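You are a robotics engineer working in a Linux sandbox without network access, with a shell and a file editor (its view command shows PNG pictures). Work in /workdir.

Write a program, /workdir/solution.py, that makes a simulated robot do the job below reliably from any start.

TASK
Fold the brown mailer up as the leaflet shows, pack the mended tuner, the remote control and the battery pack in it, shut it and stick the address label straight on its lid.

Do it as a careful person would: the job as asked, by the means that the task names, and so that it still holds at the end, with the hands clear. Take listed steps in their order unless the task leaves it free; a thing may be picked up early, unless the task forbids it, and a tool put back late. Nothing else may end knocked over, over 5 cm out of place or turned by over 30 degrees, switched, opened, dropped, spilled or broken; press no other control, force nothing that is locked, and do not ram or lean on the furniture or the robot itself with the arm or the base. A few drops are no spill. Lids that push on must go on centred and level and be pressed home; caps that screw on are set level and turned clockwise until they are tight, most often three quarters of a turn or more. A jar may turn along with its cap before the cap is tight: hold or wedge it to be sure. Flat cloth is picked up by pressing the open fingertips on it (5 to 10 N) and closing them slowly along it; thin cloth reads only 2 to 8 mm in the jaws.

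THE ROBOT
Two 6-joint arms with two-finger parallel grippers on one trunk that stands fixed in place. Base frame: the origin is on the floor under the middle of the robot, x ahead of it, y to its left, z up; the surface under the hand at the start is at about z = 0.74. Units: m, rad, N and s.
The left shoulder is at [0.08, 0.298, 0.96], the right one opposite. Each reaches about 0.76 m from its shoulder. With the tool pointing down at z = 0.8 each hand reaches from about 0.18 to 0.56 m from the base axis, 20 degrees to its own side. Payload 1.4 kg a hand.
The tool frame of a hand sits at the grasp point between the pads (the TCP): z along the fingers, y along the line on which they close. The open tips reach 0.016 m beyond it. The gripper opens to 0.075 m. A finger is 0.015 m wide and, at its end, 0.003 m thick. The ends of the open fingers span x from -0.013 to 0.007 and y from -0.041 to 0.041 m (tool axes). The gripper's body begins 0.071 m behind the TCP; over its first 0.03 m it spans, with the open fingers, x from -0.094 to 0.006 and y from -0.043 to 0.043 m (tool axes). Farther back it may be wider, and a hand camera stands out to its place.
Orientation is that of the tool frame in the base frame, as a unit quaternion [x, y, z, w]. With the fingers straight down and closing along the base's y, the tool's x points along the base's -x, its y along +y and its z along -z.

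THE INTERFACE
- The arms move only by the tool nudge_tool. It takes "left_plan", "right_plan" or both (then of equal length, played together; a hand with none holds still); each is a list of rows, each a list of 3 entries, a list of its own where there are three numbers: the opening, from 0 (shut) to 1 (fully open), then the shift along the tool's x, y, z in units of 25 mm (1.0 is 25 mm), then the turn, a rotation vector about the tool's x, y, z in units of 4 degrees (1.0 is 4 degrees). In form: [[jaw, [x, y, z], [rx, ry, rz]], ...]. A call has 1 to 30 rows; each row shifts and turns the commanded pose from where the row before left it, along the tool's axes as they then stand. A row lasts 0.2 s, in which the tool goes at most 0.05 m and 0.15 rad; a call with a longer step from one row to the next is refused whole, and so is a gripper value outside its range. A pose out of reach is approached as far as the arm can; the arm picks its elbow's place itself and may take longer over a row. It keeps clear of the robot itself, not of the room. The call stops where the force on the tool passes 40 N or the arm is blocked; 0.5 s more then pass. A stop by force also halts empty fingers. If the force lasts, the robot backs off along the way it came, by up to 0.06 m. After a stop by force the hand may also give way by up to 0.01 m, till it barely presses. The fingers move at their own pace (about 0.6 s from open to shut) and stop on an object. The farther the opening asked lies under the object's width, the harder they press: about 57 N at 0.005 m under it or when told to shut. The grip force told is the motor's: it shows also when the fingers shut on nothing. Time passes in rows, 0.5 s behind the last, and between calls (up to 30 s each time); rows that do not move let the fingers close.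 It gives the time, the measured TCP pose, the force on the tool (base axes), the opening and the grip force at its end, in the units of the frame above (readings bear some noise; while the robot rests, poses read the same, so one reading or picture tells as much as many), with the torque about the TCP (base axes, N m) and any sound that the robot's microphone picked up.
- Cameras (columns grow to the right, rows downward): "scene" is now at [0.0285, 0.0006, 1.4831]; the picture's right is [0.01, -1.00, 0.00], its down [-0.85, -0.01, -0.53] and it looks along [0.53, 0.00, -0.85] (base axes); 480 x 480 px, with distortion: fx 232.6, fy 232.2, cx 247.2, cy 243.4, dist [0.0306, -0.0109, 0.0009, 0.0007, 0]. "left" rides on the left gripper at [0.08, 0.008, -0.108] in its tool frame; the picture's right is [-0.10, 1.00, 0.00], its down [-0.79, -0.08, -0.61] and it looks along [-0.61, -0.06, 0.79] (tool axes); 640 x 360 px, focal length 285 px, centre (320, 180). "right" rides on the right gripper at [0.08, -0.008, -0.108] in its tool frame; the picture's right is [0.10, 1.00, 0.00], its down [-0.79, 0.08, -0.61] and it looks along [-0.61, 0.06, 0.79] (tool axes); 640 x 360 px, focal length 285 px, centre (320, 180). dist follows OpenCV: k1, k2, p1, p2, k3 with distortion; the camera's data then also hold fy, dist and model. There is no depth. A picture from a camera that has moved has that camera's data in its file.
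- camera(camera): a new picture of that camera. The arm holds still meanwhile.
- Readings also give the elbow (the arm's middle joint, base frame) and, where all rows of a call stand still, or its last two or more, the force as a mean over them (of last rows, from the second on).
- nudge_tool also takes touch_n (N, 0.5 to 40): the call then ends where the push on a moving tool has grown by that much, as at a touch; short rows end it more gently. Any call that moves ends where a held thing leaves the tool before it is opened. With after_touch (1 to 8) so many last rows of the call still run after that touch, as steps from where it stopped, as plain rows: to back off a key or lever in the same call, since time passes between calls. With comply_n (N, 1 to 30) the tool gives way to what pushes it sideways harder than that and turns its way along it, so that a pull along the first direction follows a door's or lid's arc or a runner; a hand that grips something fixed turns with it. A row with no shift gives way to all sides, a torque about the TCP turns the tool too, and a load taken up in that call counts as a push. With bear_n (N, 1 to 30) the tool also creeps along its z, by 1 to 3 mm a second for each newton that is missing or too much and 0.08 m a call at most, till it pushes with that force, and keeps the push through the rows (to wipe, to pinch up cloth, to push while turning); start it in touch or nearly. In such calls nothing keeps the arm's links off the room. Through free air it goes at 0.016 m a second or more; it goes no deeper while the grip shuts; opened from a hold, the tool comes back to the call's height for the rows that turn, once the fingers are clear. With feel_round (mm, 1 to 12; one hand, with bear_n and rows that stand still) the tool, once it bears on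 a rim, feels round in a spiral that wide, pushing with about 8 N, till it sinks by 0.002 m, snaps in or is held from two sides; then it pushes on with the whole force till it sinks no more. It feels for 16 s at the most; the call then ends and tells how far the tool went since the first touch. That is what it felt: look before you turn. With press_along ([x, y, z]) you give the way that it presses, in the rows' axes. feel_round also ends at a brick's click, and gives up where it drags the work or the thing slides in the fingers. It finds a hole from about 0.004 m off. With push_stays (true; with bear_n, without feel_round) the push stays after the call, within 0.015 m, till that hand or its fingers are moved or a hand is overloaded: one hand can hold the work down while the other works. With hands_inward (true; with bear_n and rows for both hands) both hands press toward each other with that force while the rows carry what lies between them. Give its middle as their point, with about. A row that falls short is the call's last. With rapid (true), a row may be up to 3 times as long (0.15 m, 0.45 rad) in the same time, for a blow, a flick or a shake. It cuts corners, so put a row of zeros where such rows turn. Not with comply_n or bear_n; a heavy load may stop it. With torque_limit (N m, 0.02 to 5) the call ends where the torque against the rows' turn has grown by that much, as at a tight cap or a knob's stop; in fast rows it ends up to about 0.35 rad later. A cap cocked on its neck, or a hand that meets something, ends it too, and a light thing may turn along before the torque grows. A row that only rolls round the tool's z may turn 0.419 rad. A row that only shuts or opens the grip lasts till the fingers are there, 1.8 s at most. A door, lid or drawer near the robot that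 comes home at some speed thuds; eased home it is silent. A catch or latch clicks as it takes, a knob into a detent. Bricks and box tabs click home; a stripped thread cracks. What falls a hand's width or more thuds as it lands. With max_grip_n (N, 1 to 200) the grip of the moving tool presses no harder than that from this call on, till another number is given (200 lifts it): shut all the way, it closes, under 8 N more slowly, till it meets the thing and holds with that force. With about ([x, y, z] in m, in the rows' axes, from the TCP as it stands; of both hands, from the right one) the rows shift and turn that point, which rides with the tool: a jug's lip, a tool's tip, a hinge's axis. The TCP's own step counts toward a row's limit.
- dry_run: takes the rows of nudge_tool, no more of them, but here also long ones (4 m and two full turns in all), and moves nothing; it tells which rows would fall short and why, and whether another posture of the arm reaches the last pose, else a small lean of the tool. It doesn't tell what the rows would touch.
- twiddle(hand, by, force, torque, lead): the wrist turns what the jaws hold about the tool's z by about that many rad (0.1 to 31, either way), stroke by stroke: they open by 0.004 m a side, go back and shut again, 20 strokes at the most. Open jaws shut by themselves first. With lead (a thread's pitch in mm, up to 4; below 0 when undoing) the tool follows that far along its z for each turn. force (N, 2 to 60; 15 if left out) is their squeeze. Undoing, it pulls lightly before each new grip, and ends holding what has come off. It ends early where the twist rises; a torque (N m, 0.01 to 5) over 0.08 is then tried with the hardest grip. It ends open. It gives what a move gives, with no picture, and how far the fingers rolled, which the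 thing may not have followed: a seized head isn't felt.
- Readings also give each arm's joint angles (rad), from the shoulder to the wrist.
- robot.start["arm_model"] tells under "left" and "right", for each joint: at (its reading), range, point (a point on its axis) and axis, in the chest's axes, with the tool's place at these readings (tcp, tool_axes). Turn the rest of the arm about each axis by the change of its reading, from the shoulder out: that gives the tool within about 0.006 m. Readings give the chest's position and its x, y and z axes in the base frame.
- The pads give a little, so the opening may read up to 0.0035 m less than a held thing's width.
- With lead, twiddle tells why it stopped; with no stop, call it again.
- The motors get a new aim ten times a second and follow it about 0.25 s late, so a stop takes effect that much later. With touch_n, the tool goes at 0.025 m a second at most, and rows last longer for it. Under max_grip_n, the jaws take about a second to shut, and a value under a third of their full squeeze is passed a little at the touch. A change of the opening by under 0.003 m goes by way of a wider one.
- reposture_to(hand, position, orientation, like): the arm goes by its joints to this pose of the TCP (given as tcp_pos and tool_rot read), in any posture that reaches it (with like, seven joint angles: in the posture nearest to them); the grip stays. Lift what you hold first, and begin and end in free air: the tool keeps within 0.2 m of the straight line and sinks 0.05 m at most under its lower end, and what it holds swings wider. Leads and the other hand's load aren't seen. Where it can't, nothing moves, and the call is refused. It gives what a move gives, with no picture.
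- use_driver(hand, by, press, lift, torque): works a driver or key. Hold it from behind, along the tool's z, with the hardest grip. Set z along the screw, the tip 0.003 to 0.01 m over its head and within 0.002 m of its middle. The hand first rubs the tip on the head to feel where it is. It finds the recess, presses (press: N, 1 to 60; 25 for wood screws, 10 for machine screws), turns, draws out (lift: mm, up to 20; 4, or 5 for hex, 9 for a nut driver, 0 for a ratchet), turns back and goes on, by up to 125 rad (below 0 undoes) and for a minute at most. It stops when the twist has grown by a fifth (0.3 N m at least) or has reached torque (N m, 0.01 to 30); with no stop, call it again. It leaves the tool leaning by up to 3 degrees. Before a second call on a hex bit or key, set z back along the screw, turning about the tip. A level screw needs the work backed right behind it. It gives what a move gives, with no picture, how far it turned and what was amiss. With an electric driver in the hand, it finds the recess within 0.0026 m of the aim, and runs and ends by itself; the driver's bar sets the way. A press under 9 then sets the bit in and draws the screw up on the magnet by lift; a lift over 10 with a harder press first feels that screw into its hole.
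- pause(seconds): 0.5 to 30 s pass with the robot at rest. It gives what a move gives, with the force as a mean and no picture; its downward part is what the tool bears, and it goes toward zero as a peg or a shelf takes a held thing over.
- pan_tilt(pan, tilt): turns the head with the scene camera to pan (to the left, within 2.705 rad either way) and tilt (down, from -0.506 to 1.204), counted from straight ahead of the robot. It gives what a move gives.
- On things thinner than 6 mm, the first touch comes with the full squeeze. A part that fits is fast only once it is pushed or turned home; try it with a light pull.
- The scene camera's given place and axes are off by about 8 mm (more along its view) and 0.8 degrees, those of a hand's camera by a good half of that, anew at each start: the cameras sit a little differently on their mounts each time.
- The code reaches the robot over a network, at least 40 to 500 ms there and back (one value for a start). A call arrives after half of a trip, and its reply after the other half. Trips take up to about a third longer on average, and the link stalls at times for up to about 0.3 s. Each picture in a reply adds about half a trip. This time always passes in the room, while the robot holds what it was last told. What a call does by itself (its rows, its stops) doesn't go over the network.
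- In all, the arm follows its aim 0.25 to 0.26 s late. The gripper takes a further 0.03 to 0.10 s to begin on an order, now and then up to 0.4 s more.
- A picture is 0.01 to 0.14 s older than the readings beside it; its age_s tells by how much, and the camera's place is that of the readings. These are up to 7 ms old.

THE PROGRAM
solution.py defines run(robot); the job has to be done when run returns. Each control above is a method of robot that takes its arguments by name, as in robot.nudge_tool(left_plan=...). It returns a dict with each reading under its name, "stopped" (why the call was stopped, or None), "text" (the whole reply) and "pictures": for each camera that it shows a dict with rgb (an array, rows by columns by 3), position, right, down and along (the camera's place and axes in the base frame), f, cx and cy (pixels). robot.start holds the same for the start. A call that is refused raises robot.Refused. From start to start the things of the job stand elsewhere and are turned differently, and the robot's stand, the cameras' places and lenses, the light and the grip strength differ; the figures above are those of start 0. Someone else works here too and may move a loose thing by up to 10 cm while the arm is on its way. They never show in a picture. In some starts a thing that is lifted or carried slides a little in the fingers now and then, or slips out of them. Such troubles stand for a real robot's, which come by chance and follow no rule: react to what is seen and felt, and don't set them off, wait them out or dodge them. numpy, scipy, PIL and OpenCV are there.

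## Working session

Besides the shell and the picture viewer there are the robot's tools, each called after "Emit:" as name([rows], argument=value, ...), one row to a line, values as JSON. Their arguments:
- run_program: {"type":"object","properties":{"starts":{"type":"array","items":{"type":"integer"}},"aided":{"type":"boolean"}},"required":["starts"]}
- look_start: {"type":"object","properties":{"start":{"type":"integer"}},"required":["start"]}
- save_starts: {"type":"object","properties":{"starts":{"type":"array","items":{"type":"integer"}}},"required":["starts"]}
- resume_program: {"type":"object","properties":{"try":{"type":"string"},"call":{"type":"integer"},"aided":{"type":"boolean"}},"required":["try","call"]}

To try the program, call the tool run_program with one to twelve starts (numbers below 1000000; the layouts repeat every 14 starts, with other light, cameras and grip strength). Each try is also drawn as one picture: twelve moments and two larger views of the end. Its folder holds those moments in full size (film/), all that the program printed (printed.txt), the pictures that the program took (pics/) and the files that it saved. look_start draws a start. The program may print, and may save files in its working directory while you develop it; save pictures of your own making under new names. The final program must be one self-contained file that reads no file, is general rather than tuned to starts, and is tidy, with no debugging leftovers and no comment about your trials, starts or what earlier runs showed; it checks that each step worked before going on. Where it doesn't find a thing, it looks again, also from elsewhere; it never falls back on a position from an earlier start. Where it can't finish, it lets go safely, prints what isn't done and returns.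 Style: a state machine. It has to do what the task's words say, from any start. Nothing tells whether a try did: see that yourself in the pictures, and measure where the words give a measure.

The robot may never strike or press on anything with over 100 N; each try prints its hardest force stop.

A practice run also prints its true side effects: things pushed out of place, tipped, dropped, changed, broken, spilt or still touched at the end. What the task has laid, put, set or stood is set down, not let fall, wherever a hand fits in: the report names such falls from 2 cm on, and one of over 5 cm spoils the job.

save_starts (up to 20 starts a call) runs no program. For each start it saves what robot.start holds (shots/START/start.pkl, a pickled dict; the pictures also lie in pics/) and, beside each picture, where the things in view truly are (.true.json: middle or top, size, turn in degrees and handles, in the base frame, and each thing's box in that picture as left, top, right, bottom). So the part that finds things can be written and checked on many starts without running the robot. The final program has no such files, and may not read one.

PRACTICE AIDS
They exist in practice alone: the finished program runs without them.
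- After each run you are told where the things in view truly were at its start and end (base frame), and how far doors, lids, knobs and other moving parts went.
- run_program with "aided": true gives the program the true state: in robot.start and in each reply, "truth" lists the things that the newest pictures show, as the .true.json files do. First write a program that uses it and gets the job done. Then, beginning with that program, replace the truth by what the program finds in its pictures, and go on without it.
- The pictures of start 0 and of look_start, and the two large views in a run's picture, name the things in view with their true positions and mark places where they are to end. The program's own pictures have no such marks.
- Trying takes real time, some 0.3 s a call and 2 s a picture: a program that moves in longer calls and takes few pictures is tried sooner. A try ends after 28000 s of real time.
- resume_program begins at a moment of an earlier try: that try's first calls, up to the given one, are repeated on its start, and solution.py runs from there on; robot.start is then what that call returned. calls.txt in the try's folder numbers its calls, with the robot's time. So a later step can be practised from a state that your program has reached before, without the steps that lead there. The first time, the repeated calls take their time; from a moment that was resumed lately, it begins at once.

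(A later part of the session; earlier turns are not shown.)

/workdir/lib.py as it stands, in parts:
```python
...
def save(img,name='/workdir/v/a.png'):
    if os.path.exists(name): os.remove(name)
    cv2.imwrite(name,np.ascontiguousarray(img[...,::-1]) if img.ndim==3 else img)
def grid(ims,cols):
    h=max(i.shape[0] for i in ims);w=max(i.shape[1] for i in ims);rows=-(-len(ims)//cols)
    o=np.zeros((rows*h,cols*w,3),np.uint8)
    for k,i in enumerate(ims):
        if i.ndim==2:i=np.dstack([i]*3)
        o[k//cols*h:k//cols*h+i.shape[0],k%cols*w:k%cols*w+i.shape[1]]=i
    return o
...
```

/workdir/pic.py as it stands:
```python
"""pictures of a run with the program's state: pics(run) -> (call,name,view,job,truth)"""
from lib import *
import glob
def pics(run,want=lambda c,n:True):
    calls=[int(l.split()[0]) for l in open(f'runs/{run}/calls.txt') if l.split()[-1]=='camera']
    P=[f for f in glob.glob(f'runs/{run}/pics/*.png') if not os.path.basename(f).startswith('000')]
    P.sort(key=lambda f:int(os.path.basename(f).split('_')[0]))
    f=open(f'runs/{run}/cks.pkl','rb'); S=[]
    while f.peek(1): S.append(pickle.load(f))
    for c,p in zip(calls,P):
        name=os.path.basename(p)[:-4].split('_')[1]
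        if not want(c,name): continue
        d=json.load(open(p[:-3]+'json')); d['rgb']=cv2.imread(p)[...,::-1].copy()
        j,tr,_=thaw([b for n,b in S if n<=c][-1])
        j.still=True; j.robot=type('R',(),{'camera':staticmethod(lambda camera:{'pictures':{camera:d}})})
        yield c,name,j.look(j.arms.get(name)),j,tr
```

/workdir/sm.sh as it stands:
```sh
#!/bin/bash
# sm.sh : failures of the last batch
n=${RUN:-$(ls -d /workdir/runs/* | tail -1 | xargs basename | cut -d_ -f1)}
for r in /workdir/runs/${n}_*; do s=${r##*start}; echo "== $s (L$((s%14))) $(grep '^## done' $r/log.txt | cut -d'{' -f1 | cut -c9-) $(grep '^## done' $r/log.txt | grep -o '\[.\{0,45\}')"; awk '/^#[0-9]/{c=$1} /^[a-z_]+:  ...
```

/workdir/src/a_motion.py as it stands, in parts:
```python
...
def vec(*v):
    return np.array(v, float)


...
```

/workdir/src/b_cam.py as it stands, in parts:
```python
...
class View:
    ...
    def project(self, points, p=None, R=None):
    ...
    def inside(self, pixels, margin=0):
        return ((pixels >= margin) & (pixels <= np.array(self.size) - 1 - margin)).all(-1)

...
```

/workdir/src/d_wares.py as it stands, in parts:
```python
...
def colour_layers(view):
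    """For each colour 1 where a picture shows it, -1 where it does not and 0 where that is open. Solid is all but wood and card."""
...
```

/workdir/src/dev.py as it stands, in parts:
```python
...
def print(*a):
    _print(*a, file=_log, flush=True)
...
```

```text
truly, at the end (base frame, m): brown mailer middle [0.385, 0.107, 0.741], turned -63.0 degrees; mended tuner middle [0.776, 0.331, 0.749], turned -32.0 degrees; brown mailer inside top [0.389, 0.109, 0.743], turned -63.0 degrees; remote control middle [0.377, 0.381, 0.748], turned -113.0 degrees; battery pack middle [0.595, 0.393, 0.748], turned 91.0 degrees; address label middle [0.394, -0.341, 0.815], turned -92.0 degrees; label feeder middle [0.427, -0.342, 0.777], turned -92.0 degrees; brown mailer left inner wall middle [0.286, 0.303, 0.741], turned to 0.0 degrees (shut 90.0, open 0.0); brown mailer left wall top middle [0.304, 0.268, 0.741], turned to 0.0 degrees (shut 90.0, open 0.0); brown mailer left outer wall middle [0.322, 0.232, 0.741], turned to 0.0 degrees (shut 90.0, open 0.0); brown mailer left back ear middle [0.416, 0.267, 0.741], turned to 0.0 degrees (shut 90.0, open 0.0); folded grey t-shirt middle [0.458, 0.611, 0.769], turned -89.0 degrees; brown mailer left front ear middle [0.239, 0.177, 0.741], turned to -0.0 degrees (shut 90.0, open 0.0); brown mailer left lid wing middle [0.51, 0.304, 0.741], turned to 0.0 degrees (shut 90.0, open 0.0); folded grey t-shirt middle [0.475, 0.616, 0.749], turned -91.0 degrees; brown mailer back wall middle [0.475, 0.153, 0.741], turned to -0.0 degrees (shut 90.0, open 0.0)
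truly, parts that move: brown mailer left outer wall turns from 90 (shut) to 0 (open) degrees: 0 at the start, 0 to 0 on the way, 0 at the end; brown mailer left wall top turns from 90 (shut) to 0 (open) degrees: 0 at the start, 0 to 0 on the way, 0 at the end; brown mailer left inner wall turns from 90 (shut) to 0 (open) degrees: 0 at the start, 0 to 0 on the way, 0 at the end; brown mailer front wall turns from 90 (shut) to 0 (open) degrees: 0 at the start, 0 to 0 on the way, 0 at the end; brown mailer left front ear turns from 90 (shut) to 0 (open) degrees: -0 at the start, -0 to -0 on the way, -0 at the end; brown mailer right front ear turns from 90 (shut) to 0 (open) degrees: -0 at the start, -0 to -0 on the way, -0 at the end; brown mailer left back ear turns from 90 (shut) to 0 (open) degrees: 0 at the start, 0 to 0 on the way, 0 at the end; brown mailer back wall turns from 90 (shut) to 0 (open) degrees: -0 at the start, -0 to -0 on the way, -0 at the end

start 86: the program ran to its end; ended at 1074 s after 708 calls; force stops 0; side effects: none; picture: runs/108_start86/film.png
truly, at the start (base frame, m): brown mailer middle [0.424, -0.03, 0.741], turned -92.0 degrees; mended tuner middle [0.594, 0.285, 0.749], turned -173.0 degrees; brown mailer inside top [0.428, -0.03, 0.743], turned -92.0 degrees; remote control middle [0.351, 0.251, 0.748], turned -22.0 degrees; battery pack middle [0.74, 0.183, 0.748], turned 116.0 degrees; address label middle [0.368, -0.364, 0.815], turned -98.0 degrees; label feeder middle [0.401, -0.368, 0.777], turned -98.0 degrees; brown mailer right inner wall middle [0.418, -0.249, 0.741], turned to 0.0 degrees (shut 90.0, open 0.0); folded grey t-shirt middle [0.508, 0.511, 0.769], turned -89.0 degrees; brown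 mailer right wall top middle [0.419, -0.209, 0.741], turned to 0.0 degrees (shut 90.0, open 0.0); brown mailer right front ear middle [0.321, -0.155, 0.741], turned to -0.0 degrees (shut 90.0, open 0.0); folded grey t-shirt middle [0.525, 0.516, 0.749], turned -91.0 degrees; brown mailer right outer wall middle [0.42, -0.17, 0.741], turned to -0.0 degrees (shut 90.0, open 0.0); white button middle [0.437, 0.739, 0.755], turned -90.0 degrees; brown mailer left inner wall middle [0.431, 0.189, 0.741], turned to 0.0 degrees (shut 90.0, open 0.0); black button middle [0.437, 0.781, 0.755], turned -90.0 degrees
truly, at the end (base frame, m): address label middle [0.457, -0.076, 0.814], turned -74.0 degrees; label feeder middle [0.401, -0.368, 0.777], turned -98.0 degrees; folded grey t-shirt middle [0.508, 0.511, 0.769], turned -89.0 degrees; folded grey t-shirt middle [0.525, 0.516, 0.749], turned -91.0 degrees; brown mailer right front ear middle [0.442, -0.162, 0.779], turned to 89.5 degrees (shut 90.0, open 0.0); brown mailer right wall top middle [0.478, -0.15, 0.815], turned to 87.9 degrees (shut 90.0, open 0.0); brown mailer right outer wall middle [0.479, -0.154, 0.778], turned to 89.6 degrees (shut 90.0, open 0.0); brown mailer right inner wall middle [0.477, -0.147, 0.779], turned to 91.5 degrees (shut 90.0, open 0.0); brown mailer right lid wing middle [0.476, -0.136, 0.785], turned to 103.0 degrees (shut 90.0, open 0.0); brown mailer front wall middle [0.385, -0.074, 0.778], turned to 84.5 degrees (shut 90.0, open 0.0); brown mailer tuck flap middle [0.391, -0.072, 0.777], turned to 88.1 degrees (shut 90.0, open 0.0)
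truly, parts that move: brown mailer right inner wall turns from 90 (shut) to 0 (open) degrees: 0 at the start, -0.1 to 109.6 on the way, 91.5 at the end; brown mailer right wall top turns from 90 (shut) to 0 (open) degrees: 0 at the start, 0 to 91.5 on the way, 87.9 at the end; brown mailer right front ear turns from 90 (shut) to 0 (open) degrees: -0 at the start, -0 to 172 on the way, 89.5 at the end; brown mailer right outer wall turns from 90 (shut) to 0 (open) degrees: -0 at the start, -0.3 to 90.4 on the way, 89.6 at the end; brown mailer left inner wall turns from 90 (shut) to 0 (open) degrees: 0 at the start, -0.3 to 106.2 on the way, 89.5 at the end; brown mailer left wall top turns from 90 (shut) to 0 (open) degrees: 0 at the start, -0.1 to 99.5 on the way, 89.9 at the end; brown mailer left front ear turns from 90 (shut) to 0 (open) degrees: -0 at the start, -0 to 172 on the way, 89.6 at the end; brown mailer front wall turns from 90 (shut) to 0 (open) degrees: 0 at the start, 0 to 91.7 on the way, 84.5 at the end

start 87: the program ran to its end; ended at 994 s after 713 calls; force stops 1, the hardest at 40 N; side effects: none; picture: runs/108_start87/film.png
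truly, at the start (base frame, m): brown mailer middle [0.349, -0.102, 0.742], turned -105.0 degrees; mended tuner middle [0.548, 0.152, 0.749], turned 28.0 degrees; brown mailer inside top [0.353, -0.103, 0.743], turned -105.0 degrees; remote control middle [0.367, 0.258, 0.748], turned -90.0 degrees; battery pack middle [0.278, 0.143, 0.748], turned 127.0 degrees; address label middle [0.328, -0.454, 0.815], turned -108.0 degrees; folded grey t-shirt middle [0.408, 0.461, 0.769], turned -89.0 degrees; folded grey t-shirt middle [0.425, 0.466, 0.749], turned -91.0 degrees; brown mailer right outer wall middle [0.314, -0.237, 0.742], turned to -0.0 degrees (shut 90.0, open 0.0); brown mailer right front ear middle [0.221, -0.201, 0.742], turned to -0.0 degrees (shut 90.0, open 0.0); brown mailer front wall middle [0.252, -0.076, 0.742], turned to -0.0 degrees (shut 90.0, open 0.0); brown mailer right wall top middle [0.304, -0.276, 0.742], turned to 0.0 degrees (shut 90.0, open 0.0); brown mailer right back ear middle [0.413, -0.252, 0.742], turned to -0.0 degrees (shut 90.0, open 0.0); brown mailer right inner wall middle [0.294, -0.314, 0.742], turned to 0.0 degrees (shut 90.0, open 0.0); brown mailer back wall middle [0.447, -0.127, 0.742], turned to 0.0 degrees (shut 90.0, open 0.0); white button middle [0.337, 0.689, 0.755], turned -90.0 degrees
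truly, at the end (base frame, m): address label middle [0.449, -0.08, 0.814], turned -77.0 degrees; label feeder middle [0.36, -0.465, 0.777], turned -108.0 degrees; folded grey t-shirt middle [0.408, 0.461, 0.769], turned -89.0 degrees; folded grey t-shirt middle [0.425, 0.466, 0.749], turned -91.0 degrees; brown mailer right front ear middle [0.442, -0.164, 0.779], turned to 89.6 degrees (shut 90.0, open 0.0); brown mailer right wall top middle [0.479, -0.154, 0.815], turned to 86.6 degrees (shut 90.0, open 0.0); green t-shirt middle [0.579, -0.505, 0.763], its own corners (two of the hem, then the upper outer ends) [[0.646, -0.446, 0.746], [0.562, -0.527, 0.742], [0.54, -0.335, 0.741], [0.7, -0.414, 0.741]], the middle of its top edge [0.594, -0.371, 0.748], 21% lying open; brown mailer right outer wall middle [0.48, -0.157, 0.778], turned to 89.6 degrees (shut 90.0, open 0.0); brown mailer right inner wall middle [0.478, -0.15, 0.779], turned to 92.8 degrees (shut 90.0, open 0.0); brown mailer right lid wing middle [0.476, -0.14, 0.785], turned to 103.0 degrees (shut 90.0, open 0.0); range knob middle [0.445, 0.7, 0.76], turned -90.0 degrees; brown mailer front wall middle [0.388, -0.074, 0.778], turned to 84.3 degrees (shut 90.0, open 0.0); brown mailer tuck flap middle [0.394, -0.073, 0.777], turned to 88.5 degrees (shut 90.0, open 0.0); brown mailer lid middle [0.454, -0.057, 0.812], turned to 91.1 degrees (shut 90.0, open 0.0)
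truly, parts that move: brown mailer right outer wall turns from 90 (shut) to 0 (open) degrees: -0 at the start, -0.5 to 90.4 on the way, 89.6 at the end; brown mailer right front ear turns from 90 (shut) to 0 (open) degrees: -0 at the start, -0 to 172 on the way, 89.6 at the end; brown mailer front wall turns from 90 (shut) to 0 (open) degrees: -0 at the start, -0 to 91.6 on the way, 84.3 at the end; brown mailer right wall top turns from 90 (shut) to 0 (open) degrees: 0 at the start, -0.1 to 91.7 on the way, 86.6 at the end; brown mailer right back ear turns from 90 (shut) to 0 (open) degrees: -0 at the start, -5.2 to 170 on the way, 89.6 at the end; brown mailer right inner wall turns from 90 (shut) to 0 (open) degrees: 0 at the start, -0.2 to 111.8 on the way, 92.8 at the end; brown mailer back wall turns from 90 (shut) to 0 (open) degrees: 0 at the start, -0.1 to 91.1 on the way, 91 at the end; brown mailer right lid wing turns from 90 (shut) to 0 (open) degrees: 1 at the start, -5.7 to 172 on the way, 103 at the end

start 88: the program ran to its end; ended at 1028 s after 712 calls; force stops 0; side effects: none; picture: runs/108_start88/film.png
truly, at the start (base frame, m): brown mailer middle [0.383, -0.06, 0.741], turned -77.0 degrees; mended tuner middle [0.509, 0.192, 0.749], turned -37.0 degrees; brown mailer inside top [0.387, -0.059, 0.743], turned -77.0 degrees; remote control middle [0.311, 0.248, 0.748], turned -95.0 degrees; battery pack middle [0.654, 0.279, 0.748], turned 46.0 degrees; address label middle [0.33, -0.402, 0.815], turned -108.0 degrees; brown mailer right front ear middle [0.316, -0.208, 0.741], turned to -0.0 degrees (shut 90.0, open 0.0); brown mailer front wall middle [0.286, -0.083, 0.741], turned to 0.0 degrees (shut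 90.0, open 0.0); brown mailer right outer wall middle [0.415, -0.197, 0.741], turned to -0.0 degrees (shut 90.0, open 0.0); folded grey t-shirt middle [0.409, 0.511, 0.769], turned -89.0 degrees; brown mailer right wall top middle [0.424, -0.235, 0.741], turned to 0.0 degrees (shut 90.0, open 0.0); brown mailer right inner wall middle [0.433, -0.274, 0.741], turned to 0.0 degrees (shut 90.0, open 0.0); folded grey t-shirt middle [0.426, 0.516, 0.749], turned -91.0 degrees; brown mailer left front ear middle [0.257, 0.043, 0.741], turned to -0.0 degrees (shut 90.0, open 0.0); brown mailer right back ear middle [0.509, -0.163, 0.741], turned to 0.0 degrees (shut 90.0, open 0.0); brown mailer back wall middle [0.481, -0.037, 0.741], turned to 0.0 degrees (shut 90.0, open 0.0)
truly, at the end (base frame, m): address label middle [0.452, -0.083, 0.814], turned -75.0 degrees; label feeder middle [0.361, -0.412, 0.777], turned -108.0 degrees; folded grey t-shirt middle [0.409, 0.511, 0.769], turned -89.0 degrees; folded grey t-shirt middle [0.426, 0.516, 0.749], turned -91.0 degrees; brown mailer right front ear middle [0.441, -0.167, 0.78], turned to 89.9 degrees (shut 90.0, open 0.0); brown mailer right wall top middle [0.478, -0.157, 0.815], turned to 82.9 degrees (shut 90.0, open 0.0); green t-shirt middle [0.578, -0.456, 0.763], its own corners (two of the hem, then the upper outer ends) [[0.646, -0.397, 0.746], [0.562, -0.477, 0.742], [0.535, -0.291, 0.741], [0.7, -0.364, 0.742]], the middle of its top edge [0.594, -0.321, 0.748], 21% lying open; brown mailer right outer wall middle [0.479, -0.16, 0.778], turned to 89.7 degrees (shut 90.0, open 0.0); brown mailer right inner wall middle [0.477, -0.153, 0.779], turned to 96.5 degrees (shut 90.0, open 0.0); brown mailer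 right lid wing middle [0.475, -0.143, 0.785], turned to 103.0 degrees (shut 90.0, open 0.0); brown mailer front wall middle [0.386, -0.079, 0.778], turned to 83.8 degrees (shut 90.0, open 0.0); brown mailer tuck flap middle [0.392, -0.077, 0.777], turned to 88.3 degrees (shut 90.0, open 0.0); brown mailer lid middle [0.451, -0.06, 0.812], turned to 91.2 degrees (shut 90.0, open 0.0)
truly, parts that move: brown mailer right front ear turns from 90 (shut) to 0 (open) degrees: -0 at the start, -0 to 172 on the way, 89.9 at the end; brown mailer front wall turns from 90 (shut) to 0 (open) degrees: 0 at the start, 0 to 91.5 on the way, 83.8 at the end; brown mailer right outer wall turns from 90 (shut) to 0 (open) degrees: -0 at the start, -0.3 to 91.7 on the way, 89.7 at the end; brown mailer right wall top turns from 90 (shut) to 0 (open) degrees: 0 at the start, 0 to 86.6 on the way, 82.9 at the end; brown mailer right inner wall turns from 90 (shut) to 0 (open) degrees: 0 at the start, -0.1 to 111.4 on the way, 96.5 at the end; brown mailer left front ear turns from 90 (shut) to 0 (open) degrees: -0 at the start, -0 to 172 on the way, 89.6 at the end; brown mailer right back ear turns from 90 (shut) to 0 (open) degrees: 0 at the start, -4.6 to 172 on the way, 89.6 at the end; brown mailer back wall turns from 90 (shut) to 0 (open) degrees: 0 at the start, -0.1 to 91.4 on the way, 90.9 at the end

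start 79: the program ran to its end; ended at 1298 s after 702 calls; force stops 0; side effects: none; picture: runs/108_start79/film.png
truly, at the start (base frame, m): brown mailer middle [0.355, 0.123, 0.741], turned -97.0 degrees; mended tuner middle [0.639, 0.32, 0.749], turned -2.0 degrees; brown mailer inside top [0.359, 0.123, 0.743], turned -97.0 degrees; remote control middle [0.324, 0.42, 0.748], turned -74.0 degrees; battery pack middle [0.601, 0.416, 0.748], turned -97.0 degrees; address label middle [0.317, -0.223, 0.815], turned -112.0 degrees; brown mailer right front ear middle [0.24, 0.008, 0.741], turned to -0.0 degrees (shut 90.0, open 0.0); brown mailer right outer wall middle [0.337, -0.016, 0.741], turned to 0.0 degrees (shut 90.0, open 0.0); brown mailer right wall top middle [0.332, -0.055, 0.741], turned to 0.0 degrees (shut 90.0, open 0.0); brown mailer left inner wall middle [0.383, 0.341, 0.741], turned to 0.0 degrees (shut 90.0, open 0.0); brown mailer right inner wall middle [0.327, -0.094, 0.741], turned to 0.0 degrees (shut 90.0, open 0.0); brown mailer left wall top middle [0.378, 0.302, 0.741], turned to 0.0 degrees (shut 90.0, open 0.0); brown mailer left front ear middle [0.273, 0.264, 0.741], turned to -0.0 degrees (shut 90.0, open 0.0); brown mailer left outer wall middle [0.373, 0.262, 0.741], turned to -0.0 degrees (shut 90.0, open 0.0); brown mailer front wall middle [0.255, 0.136, 0.741], turned to 0.0 degrees (shut 90.0, open 0.0); brown mailer right back ear middle [0.437, -0.017, 0.741], turned to 0.0 degrees (shut 90.0, open 0.0)
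truly, at the end (base frame, m): address label middle [0.464, -0.02, 0.814], turned -65.0 degrees; label feeder middle [0.347, -0.236, 0.777], turned -112.0 degrees; folded grey t-shirt middle [0.459, 0.661, 0.769], turned -89.0 degrees; brown mailer left wall top middle [0.421, 0.093, 0.815], turned to 90.1 degrees (shut 90.0, open 0.0); folded grey t-shirt middle [0.476, 0.666, 0.749], turned -91.0 degrees; brown mailer left outer wall middle [0.419, 0.096, 0.778], turned to 89.6 degrees (shut 90.0, open 0.0); brown mailer left lid wing middle [0.425, 0.086, 0.785], turned to 89.2 degrees (shut 90.0, open 0.0); brown mailer right front ear middle [0.467, -0.106, 0.779], turned to 89.5 degrees (shut 90.0, open 0.0); brown mailer right wall top middle [0.502, -0.091, 0.815], turned to 87.1 degrees (shut 90.0, open 0.0); green t-shirt middle [0.628, -0.306, 0.763], its own corners (two of the hem, then the upper outer ends) [[0.696, -0.247, 0.746], [0.612, -0.327, 0.742], [0.585, -0.141, 0.741], [0.75, -0.214, 0.742]], the middle of its top edge [0.644, -0.171, 0.748], 21% lying open
truly, parts that move: brown mailer right front ear turns from 90 (shut) to 0 (open) degrees: -0 at the start, -0 to 172 on the way, 89.5 at the end; brown mailer right outer wall turns from 90 (shut) to 0 (open) degrees: 0 at the start, -0.6 to 90.4 on the way, 89.6 at the end; brown mailer right wall top turns from 90 (shut) to 0 (open) degrees: 0 at the start, -0.1 to 91.3 on the way, 87.1 at the end; brown mailer left inner wall turns from 90 (shut) to 0 (open) degrees: 0 at the start, 0 to 108.6 on the way, 89.2 at the end; brown mailer right inner wall turns from 90 (shut) to 0 (open) degrees: 0 at the start, -0.4 to 111.7 on the way, 92.4 at the end; brown mailer left wall top turns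 from 90 (shut) to 0 (open) degrees: 0 at the start, 0 to 99.4 on the way, 90.1 at the end; brown mailer left front ear turns from 90 (shut) to 0 (open) degrees: -0 at the start, -0 to 172 on the way, 89.6 at the end; brown mailer left outer wall turns from 90 (shut) to 0 (open) degrees: -0 at the start, -0.1 to 90.4 on the way, 89.6 at the end

start 80: the program ran to its end; ended at 1077 s after 729 calls; force stops 0; side effects: none; picture: runs/108_start80/film.png
truly, at the start (base frame, m): brown mailer middle [0.368, 0.023, 0.741], turned -72.0 degrees; mended tuner middle [0.511, 0.296, 0.749], turned -34.0 degrees; brown mailer inside top [0.372, 0.024, 0.743], turned -72.0 degrees; remote control middle [0.314, 0.327, 0.748], turned 59.0 degrees; battery pack middle [0.631, 0.276, 0.748], turned -116.0 degrees; address label middle [0.297, -0.359, 0.815], turned -102.0 degrees; brown mailer right front ear middle [0.314, -0.13, 0.741], turned to -0.0 degrees (shut 90.0, open 0.0); brown mailer right outer wall middle [0.412, -0.11, 0.741], turned to -0.0 degrees (shut 90.0, open 0.0); brown mailer front wall middle [0.273, -0.008, 0.741], turned to 0.0 degrees (shut 90.0, open 0.0); brown mailer right wall top middle [0.424, -0.148, 0.741], turned to 0.0 degrees (shut 90.0, open 0.0); brown mailer right inner wall middle [0.436, -0.186, 0.741], turned to 0.0 degrees (shut 90.0, open 0.0); brown mailer right back ear middle [0.503, -0.069, 0.741], turned to 0.0 degrees (shut 90.0, open 0.0); brown mailer left wall top middle [0.313, 0.194, 0.741], turned to 0.0 degrees (shut 90.0, open 0.0); brown mailer left inner wall middle [0.301, 0.231, 0.741], turned to 0.0 degrees (shut 90.0, open 0.0); brown mailer left outer wall middle [0.325, 0.156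, 0.741], turned to 0.0 degrees (shut 90.0, open 0.0); brown mailer left front ear middle [0.234, 0.115, 0.741], turned to -0.0 degrees (shut 90.0, open 0.0)
truly, at the end (base frame, m): address label middle [0.459, -0.08, 0.814], turned -77.0 degrees; label feeder middle [0.329, -0.366, 0.777], turned -102.0 degrees; folded grey t-shirt middle [0.408, 0.561, 0.769], turned -89.0 degrees; folded grey t-shirt middle [0.426, 0.566, 0.749], turned -91.0 degrees; brown mailer right front ear middle [0.442, -0.164, 0.779], turned to 89.5 degrees (shut 90.0, open 0.0); brown mailer right wall top middle [0.479, -0.155, 0.815], turned to 87.5 degrees (shut 90.0, open 0.0); green t-shirt middle [0.578, -0.406, 0.763], its own corners (two of the hem, then the upper outer ends) [[0.646, -0.347, 0.746], [0.562, -0.427, 0.742], [0.535, -0.241, 0.741], [0.7, -0.314, 0.742]], the middle of its top edge [0.594, -0.271, 0.748], 21% lying open; brown mailer right outer wall middle [0.48, -0.158, 0.778], turned to 89.6 degrees (shut 90.0, open 0.0); brown mailer right inner wall middle [0.478, -0.151, 0.779], turned to 91.9 degrees (shut 90.0, open 0.0); brown mailer right lid wing middle [0.477, -0.141, 0.785], turned to 103.0 degrees (shut 90.0, open 0.0); brown mailer front wall middle [0.389, -0.075, 0.778], turned to 84.6 degrees (shut 90.0, open 0.0); brown mailer tuck flap middle [0.395, -0.073, 0.777], turned to 88.0 degrees (shut 90.0, open 0.0)
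truly, parts that move: brown mailer right front ear turns from 90 (shut) to 0 (open) degrees: -0 at the start, -0 to 172 on the way, 89.5 at the end; brown mailer right outer wall turns from 90 (shut) to 0 (open) degrees: -0 at the start, -0.4 to 90.3 on the way, 89.6 at the end; brown mailer front wall turns from 90 (shut) to 0 (open) degrees: 0 at the start, -1.6 to 91.9 on the way, 84.6 at the end; brown mailer right wall top turns from 90 (shut) to 0 (open) degrees: 0 at the start, -0.4 to 92 on the way, 87.5 at the end; brown mailer right inner wall turns from 90 (shut) to 0 (open) degrees: 0 at the start, -0.7 to 111.9 on the way, 91.9 at the end; brown mailer right back ear turns from 90 (shut) to 0 (open) degrees: 0 at the start, -4.6 to 169.3 on the way, 90.2 at the end; brown mailer left wall top turns from 90 (shut) to 0 (open) degrees: 0 at the start, 0 to 99.3 on the way, 91 at the end; brown mailer left inner wall turns from 90 (shut) to 0 (open) degrees: 0 at the start, -0.2 to 107.8 on the way, 88.3 at the end

start 83: the program ran to its end; ended at 1331 s after 714 calls; force stops 0; side effects: none; picture: runs/108_start83/film.png
truly, at the start (base frame, m): brown mailer middle [0.338, 0.011, 0.741], turned -94.0 degrees; mended tuner middle [0.51, 0.327, 0.749], turned 35.0 degrees; brown mailer inside top [0.342, 0.011, 0.743], turned -94.0 degrees; remote control middle [0.3, 0.352, 0.748], turned -86.0 degrees; battery pack middle [0.236, 0.275, 0.748], turned -97.0 degrees; address label middle [0.253, -0.364, 0.815], turned -113.0 degrees; brown mailer front wall middle [0.238, 0.018, 0.741], turned to 0.0 degrees (shut 90.0, open 0.0); brown mailer right front ear middle [0.23, -0.11, 0.741], turned to 0.0 degrees (shut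 90.0, open 0.0); brown mailer right outer wall middle [0.328, -0.129, 0.741], turned to 0.0 degrees (shut 90.0, open 0.0); brown mailer right wall top middle [0.325, -0.168, 0.742], turned to 0.0 degrees (shut 90.0, open 0.0); brown mailer left inner wall middle [0.354, 0.229, 0.742], turned to 0.0 degrees (shut 90.0, open 0.0); brown mailer left wall top middle [0.351, 0.19, 0.742], turned to 0.0 degrees (shut 90.0, open 0.0); brown mailer right inner wall middle [0.322, -0.208, 0.742], turned to 0.0 degrees (shut 90.0, open 0.0); brown mailer left outer wall middle [0.348, 0.151, 0.741], turned to 0.0 degrees (shut 90.0, open 0.0); brown mailer back wall middle [0.439, 0.004, 0.741], turned to -0.0 degrees (shut 90.0, open 0.0); brown mailer right back ear middle [0.428, -0.125, 0.741], turned to 0.0 degrees (shut 90.0, open 0.0)
truly, at the end (base frame, m): address label middle [0.46, -0.077, 0.814], turned -74.0 degrees; label feeder middle [0.283, -0.377, 0.777], turned -113.0 degrees; folded grey t-shirt middle [0.408, 0.561, 0.769], turned -89.0 degrees; folded grey t-shirt middle [0.425, 0.566, 0.749], turned -91.0 degrees; brown mailer right front ear middle [0.443, -0.161, 0.779], turned to 89.6 degrees (shut 90.0, open 0.0); brown mailer right wall top middle [0.48, -0.151, 0.815], turned to 86.6 degrees (shut 90.0, open 0.0); green t-shirt middle [0.578, -0.406, 0.763], its own corners (two of the hem, then the upper outer ends) [[0.646, -0.346, 0.746], [0.562, -0.427, 0.742], [0.535, -0.241, 0.741], [0.7, -0.314, 0.742]], the middle of its top edge [0.594, -0.27, 0.748], 21% lying open; brown mailer right outer wall middle [0.481, -0.154, 0.778], turned to 89.6 degrees (shut 90.0, open 0.0); brown mailer right inner wall middle [0.479, -0.147, 0.779],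 turned to 92.9 degrees (shut 90.0, open 0.0); brown mailer right lid wing middle [0.474, -0.127, 0.79], turned to 126.8 degrees (shut 90.0, open 0.0); brown mailer front wall middle [0.388, -0.072, 0.778], turned to 84.3 degrees (shut 90.0, open 0.0); brown mailer tuck flap middle [0.394, -0.07, 0.777], turned to 88.4 degrees (shut 90.0, open 0.0)
truly, parts that move: brown mailer front wall turns from 90 (shut) to 0 (open) degrees: 0 at the start, -0.2 to 89.4 on the way, 84.3 at the end; brown mailer right front ear turns from 90 (shut) to 0 (open) degrees: 0 at the start, 0 to 172 on the way, 89.6 at the end; brown mailer right outer wall turns from 90 (shut) to 0 (open) degrees: 0 at the start, -0.3 to 90.4 on the way, 89.6 at the end; brown mailer right wall top turns from 90 (shut) to 0 (open) degrees: 0 at the start, 0 to 92.2 on the way, 86.6 at the end; brown mailer left inner wall turns from 90 (shut) to 0 (open) degrees: 0 at the start, 0 to 110.7 on the way, 90.9 at the end; brown mailer left wall top turns from 90 (shut) to 0 (open) degrees: 0 at the start, 0 to 99.6 on the way, 88.5 at the end; brown mailer right inner wall turns from 90 (shut) to 0 (open) degrees: 0 at the start, 0 to 111.7 on the way, 92.9 at the end; brown mailer left outer wall turns from 90 (shut) to 0 (open) degrees: 0 at the start, 0 to 90.4 on the way, 89.6 at the end
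```

```bash
cd /workdir; ls runs | tail -13 | tr '\n' ' '; bash sm.sh; python3 lb.py 108 | cut -c1-200
```

```text
106_start81 108_start57 108_start64 108_start75 108_start76 108_start77 108_start79 108_start80 108_start83 108_start84 108_start86 108_start87 108_start88 == 57 (L1) call 894 t 1480 16:27:04  []
   #275 square_back_wall: the ears do not hold the walls up
   #537 roll_side: the inner wall did not come down against the ears
== 64 (L8) call 726 t 1178 16:21:24  []
== 75 (L5) call 677 t 1014 16:20:04  []
== 76 (L6) call 305 t 496 15:58:06  ['the mailer is not folded up', 'the mended tu
   #125 take_wing: the wing is not between the fingers
   #173 take_wing: the wing does not stay bent
   #212 take_wing: the wing does not stay bent
   #251 take_wing: the wing does not stay bent
   #289 take_wing: the wing does not stay bent
== 77 (L7) call 718 t 1172 16:22:06  []
== 79 (L9) call 702 t 1298 16:22:43  []
== 80 (L10) call 729 t 1076 16:19:14  []
== 83 (L13) call 714 t 1331 16:23:23  []
== 84 (L0) call 330 t 495 15:56:27  ['the mailer is not folded up', 'the mended tu
   #56 survey: the mended tuner is not to be seen
   #122 survey: the mended tuner is not to be seen
   #187 survey: the mended tuner is not to be seen
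   #252 survey: the mended tuner is not to be seen
   #320 survey: the mended tuner is not to be seen
== 86 (L2) call 708 t 1074 16:19:03  []
   #51 make_room: the remote control slipped from the fingers
== 87 (L3) call 713 t 994 16:17:21  []
== 88 (L4) call 712 t 1028 16:18:25  []
108_start57 -1 lay_label+11(-5,-23,88,0,22) END (-6, -23, 74, -1, 22)
108_start64 1 lay_label+11(7,-31,85,-1,17) END (2, -31, 74, -1, 17)
108_start75 1 lay_label+11(1,-26,87,0,20) END (-4, -24, 74, -1, 20)
108_start77 1 lay_label+11(3,-26,86,-2,26) hold_down+3(2,-27,85,-1,24) END (-2, -25, 74, -1, 25)
108_start79 -1 lay_label+11(-1,-18,86,1,24) END (-3, -20, 74, 1, 24)
108_start80 1 lay_label+11(7,-24,86,-1,15) END (2, -23, 74, -1, 14)
108_start83 1 lay_label+11(9,-26,87,0,16) END (3, -24, 74, 0, 16)
108_start86 1 lay_label+11(7,-23,86,-1,18) END (4, -23, 74, -1, 17)
108_start87 1 lay_label+11(-3,-22,86,-2,16) hold_down+3(-3,-23,84,-1,14) END (-7, -22, 74, -1, 14)
108_start88 1 lay_label+11(2,-23,87,-1,16) END (-2, -23, 74, -1, 16)
```

```bash
cd /workdir; grep 'FIND' runs/108_start84/log.txt | head -8; grep -h 'FIND mended' runs/108_*/log.txt | awk '{print $3,$4}' | sort | tr '\n' ' ' | cut -c1-1200; python3 - <<'E'
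from pic import *
ims=[]
for c,n,v,j,tr in pics('108_start84',lambda c,n:40<c<57):
    print(c,n,j.gains[n]); im=v.rgb.copy(); L=colour_layers(v)
    p=v.project(vec(0.776,0.331,0.758)).round().astype(int)
    if not v.inside(p): continue
    r=50 if n=='scene' else 110
    def cut(a): return cv2.resize(cv2.getRectSubPix(a,(2*r,2*r),tuple(map(float,p))),(330,330))
    ims+=[cut(im),cut(np.uint8(127+127*L['black'])),cut(np.uint8(127+127*L['solid']))]
save(grid(ims,6))
E
```

```text
   FIND mended scene m0.95 [332. 511.] -1.5 err(-444,180,30.5) z0.749 t0
   FIND mended left m1.04 [362. 507.] 2.0 err(-414,176,34.0) z0.749 t0
   FIND mended left m0.94 [361. 506.] 1.0 err(-415,175,33.0) z0.749 t0
   FIND mended left m0.86 [779. 336.] -31.5 err(3,5,0.5) z0.749 t0
   FIND mended left m1.14 [328. 507.] -1.0 err(-448,176,31.0) z0.749 t0
   FIND mended scene m0.96 [332. 510.] -1.5 err(-444,179,30.5) z0.749 t0
   FIND mended left m1.04 [361. 507.] 1.5 err(-415,176,33.5) z0.749 t0
   FIND mended left m0.95 [305. 696.] 85.0 err(-471,365,27.0) z0.749 t0
left m0.85 left m0.86 left m0.86 left m0.86 left m0.86 left m0.94 left m0.94 left m0.94 left m0.95 left m0.96 left m1.04 left m1.04 left m1.04 left m1.04 left m1.11 left m1.13 left m1.13 left m1.13 left m1.14 left m1.14 left m1.24 left m1.31 left m1.32 left m1.32 left m1.40 left m1.41 left m1.41 left m1.41 left m1.42 left m1.42 left m1.44 left m1.48 left m1.51 left m1.52 left m1.52 left m1.53 left m1.53 left m1.56 left m1.56 left m1.56 left m1.57 left m1.57 left m1.58 left m1.59 left m1.59 left m1.59 left m1.60 left m1.60 left m1.62 left m1.63 left m1.65 scene m0.95 scene m0.95 scene m0.96 scene m0.96 scene m0.96 scene m1.05 scene m1.20 scene m1.21 scene m1.23 scene m1.24 scene m1.24 scene m1.25 scene m1.26 scene m1.29 scene m1.30 scene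 m1.31 scene m1.34 scene m1.35 scene m1.35 scene m1.35 scene m1.36 scene m1.36 scene m1.40 scene m1.41 scene m1.43 scene m1.43 scene m1.44 
42 right [1. 1. 1.]
45 scene [0.809  0.8235 0.8279]
48 left [0.9877 0.9655 0.9439]
51 left [0.9877 0.9655 0.9439]
55 left [0.9877 0.9655 0.9439]
```

View /workdir/v/a.png

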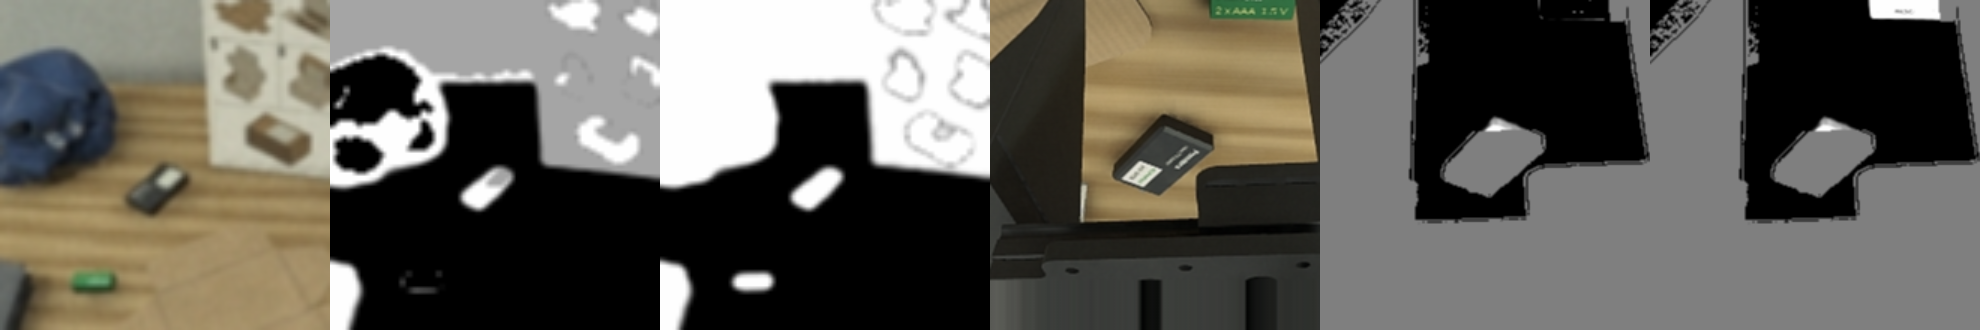

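```bash
cd /workdir && ls && wc -l src/[a-z]_*.py && cat src/d_wares.py
```

```text
build.sh
clear.py
crop.py
dup.py
ed.py
elb.py
ends.sh
fm.py
fw.py
gd.py
gm.py
hist.py
last.sh
latch.py
lb.py
lean.sh
lg.sh
lib.py
lk.py
ll.py
ll2.py
low.py
mock.py
mont.py
off.py
old
ov.py
ow.py
pic.py
pics
pl.py
pv.py
reach.py
runs
scan.py
seg.sh
shots
sm.sh
solution.py
src
st.py
start0
sv.py
t_cal.py
t_cal2.py
t_cal3.py
t_cal4.py
t_dry.py
t_rect.py
t_scene.py
te.py
tf.py
ti.py
tt.py
tv.py
tw.py
v
wb.py
   371 src/a_motion.py
    43 src/b_cam.py
   271 src/c_blank.py
    50 src/d_mailer.py
   196 src/d_track.py
    53 src/d_wares.py
   181 src/e_bench.py
   199 src/g_walls.py
   236 src/h_sides.py
   307 src/i_goods.py
   150 src/j_lid.py
   122 src/k_label.py
   101 src/z_machine.py
  2280 total


# ---------------------------------------------------------------- the goods and the label in pictures

Thing = namedtuple("Thing", "name length width height colour sure", defaults=[1.15])  # sure: the match that rules out a mistake
TUNER = Thing("mended tuner", 0.099, 0.054, 0.018, "black")
REMOTE = Thing("remote control", 0.132, 0.04, 0.016, "grey")
BATTERY = Thing("battery pack", 0.026, 0.054, 0.016, "green", 0.9)  # each is gripped across its width
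LABEL = Thing("address label", 0.1, 0.1, 0.0, "white")


def colour_layers(view):
    """For each colour 1 where a picture shows it, -1 where it does not and 0 where that is open. Solid is all but wood and card."""
    r, g, b = cv2.GaussianBlur(view.rgb.astype(np.float32), (0, 0), 0.7).transpose(2, 0, 1)
    brown, warmth, light = brownness(view.rgb), (r - b) / (r + b + 100), r + g + b
    solid = np.clip(2.5 - 5 * warmth / np.median(np.r_[warmth[brown], 0.25]), -1, 1)
    patches = ndimage.label((solid < 0) | view.robot)[0]
    solid[np.bincount(patches.ravel())[patches] < 0.004 * solid.size] = 1  # brown print is no wood
    light = light / np.median(np.r_[light[brown], 350])
    green = np.sign(g - 1.2 * np.maximum(r, b) - 5)
    plain = np.minimum(-green, np.sign(1.4 * r + 8 - b))
    shown = {"solid": 1, "green": green, "white": np.clip(4 * light - 3.6, -1, 1),
             "grey": np.minimum(plain, np.where(light > 0.6, 1, 0.3)), "black": np.minimum(plain, np.where(light < 1, 1, 0.3))}
    return {colour: (np.minimum(solid, layer) * ~view.robot).astype(np.float32) for colour, layer in shown.items()}


def grid_round(frame, reach, step):
    n = int(reach / step)
    return frame.out(np.mgrid[-n:n + 1, -n:n + 1, 0:1].T[0] * step)


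def outside_by(frame, thing, points):
    """How far points lie outside a thing's outline."""
    return (np.abs(frame.into(points)[..., :2]) - [thing.length / 2, thing.width / 2]).max(-1)


def find_thing(view, thing, near, reach, turn=90):
    """A thing's frame, within a reach and a turn of a frame on its level, and how well it matches there (up to 2)."""
    layers = colour_layers(view)
    radius = np.hypot(thing.length, thing.width) / 2 + 0.018
    for step, turns in ((0.003, np.arange(-turn, turn + 1, 5)), (0.001, np.arange(-5, 5.1, 0.5))):
        points, cells = grid_round(near, reach + radius, step), grid_round(Frame(np.zeros(3), 0), radius, step)
        own, around = [np.minimum(view.warp(points, layers[colour]), view.warp(points + thing.height * Z, layers[colour]))
                       for colour in (thing.colour, "solid" if thing.height else thing.colour)]
        found = []
        for by in turns:
            out = outside_by(Frame(np.zeros(3), by), thing, cells).astype(np.float32)
            inner, ring = np.clip(-out / 0.005, 0, 1), np.clip(1 - np.abs(out / 0.005 - 1), 0, 1)
            score = cv2.matchTemplate(own, inner / inner.sum(), cv2.TM_CCORR) - cv2.matchTemplate(around, ring / ring.sum(), cv2.TM_CCORR)
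            i, j = np.add(np.unravel_index(score.argmax(), score.shape), len(cells) // 2)
            found.append((Frame(points[i, j], near.yaw + by), score.max()))
        (near, match), reach = max(found, key=lambda one: one[1]), 0.006
    return near, match
```

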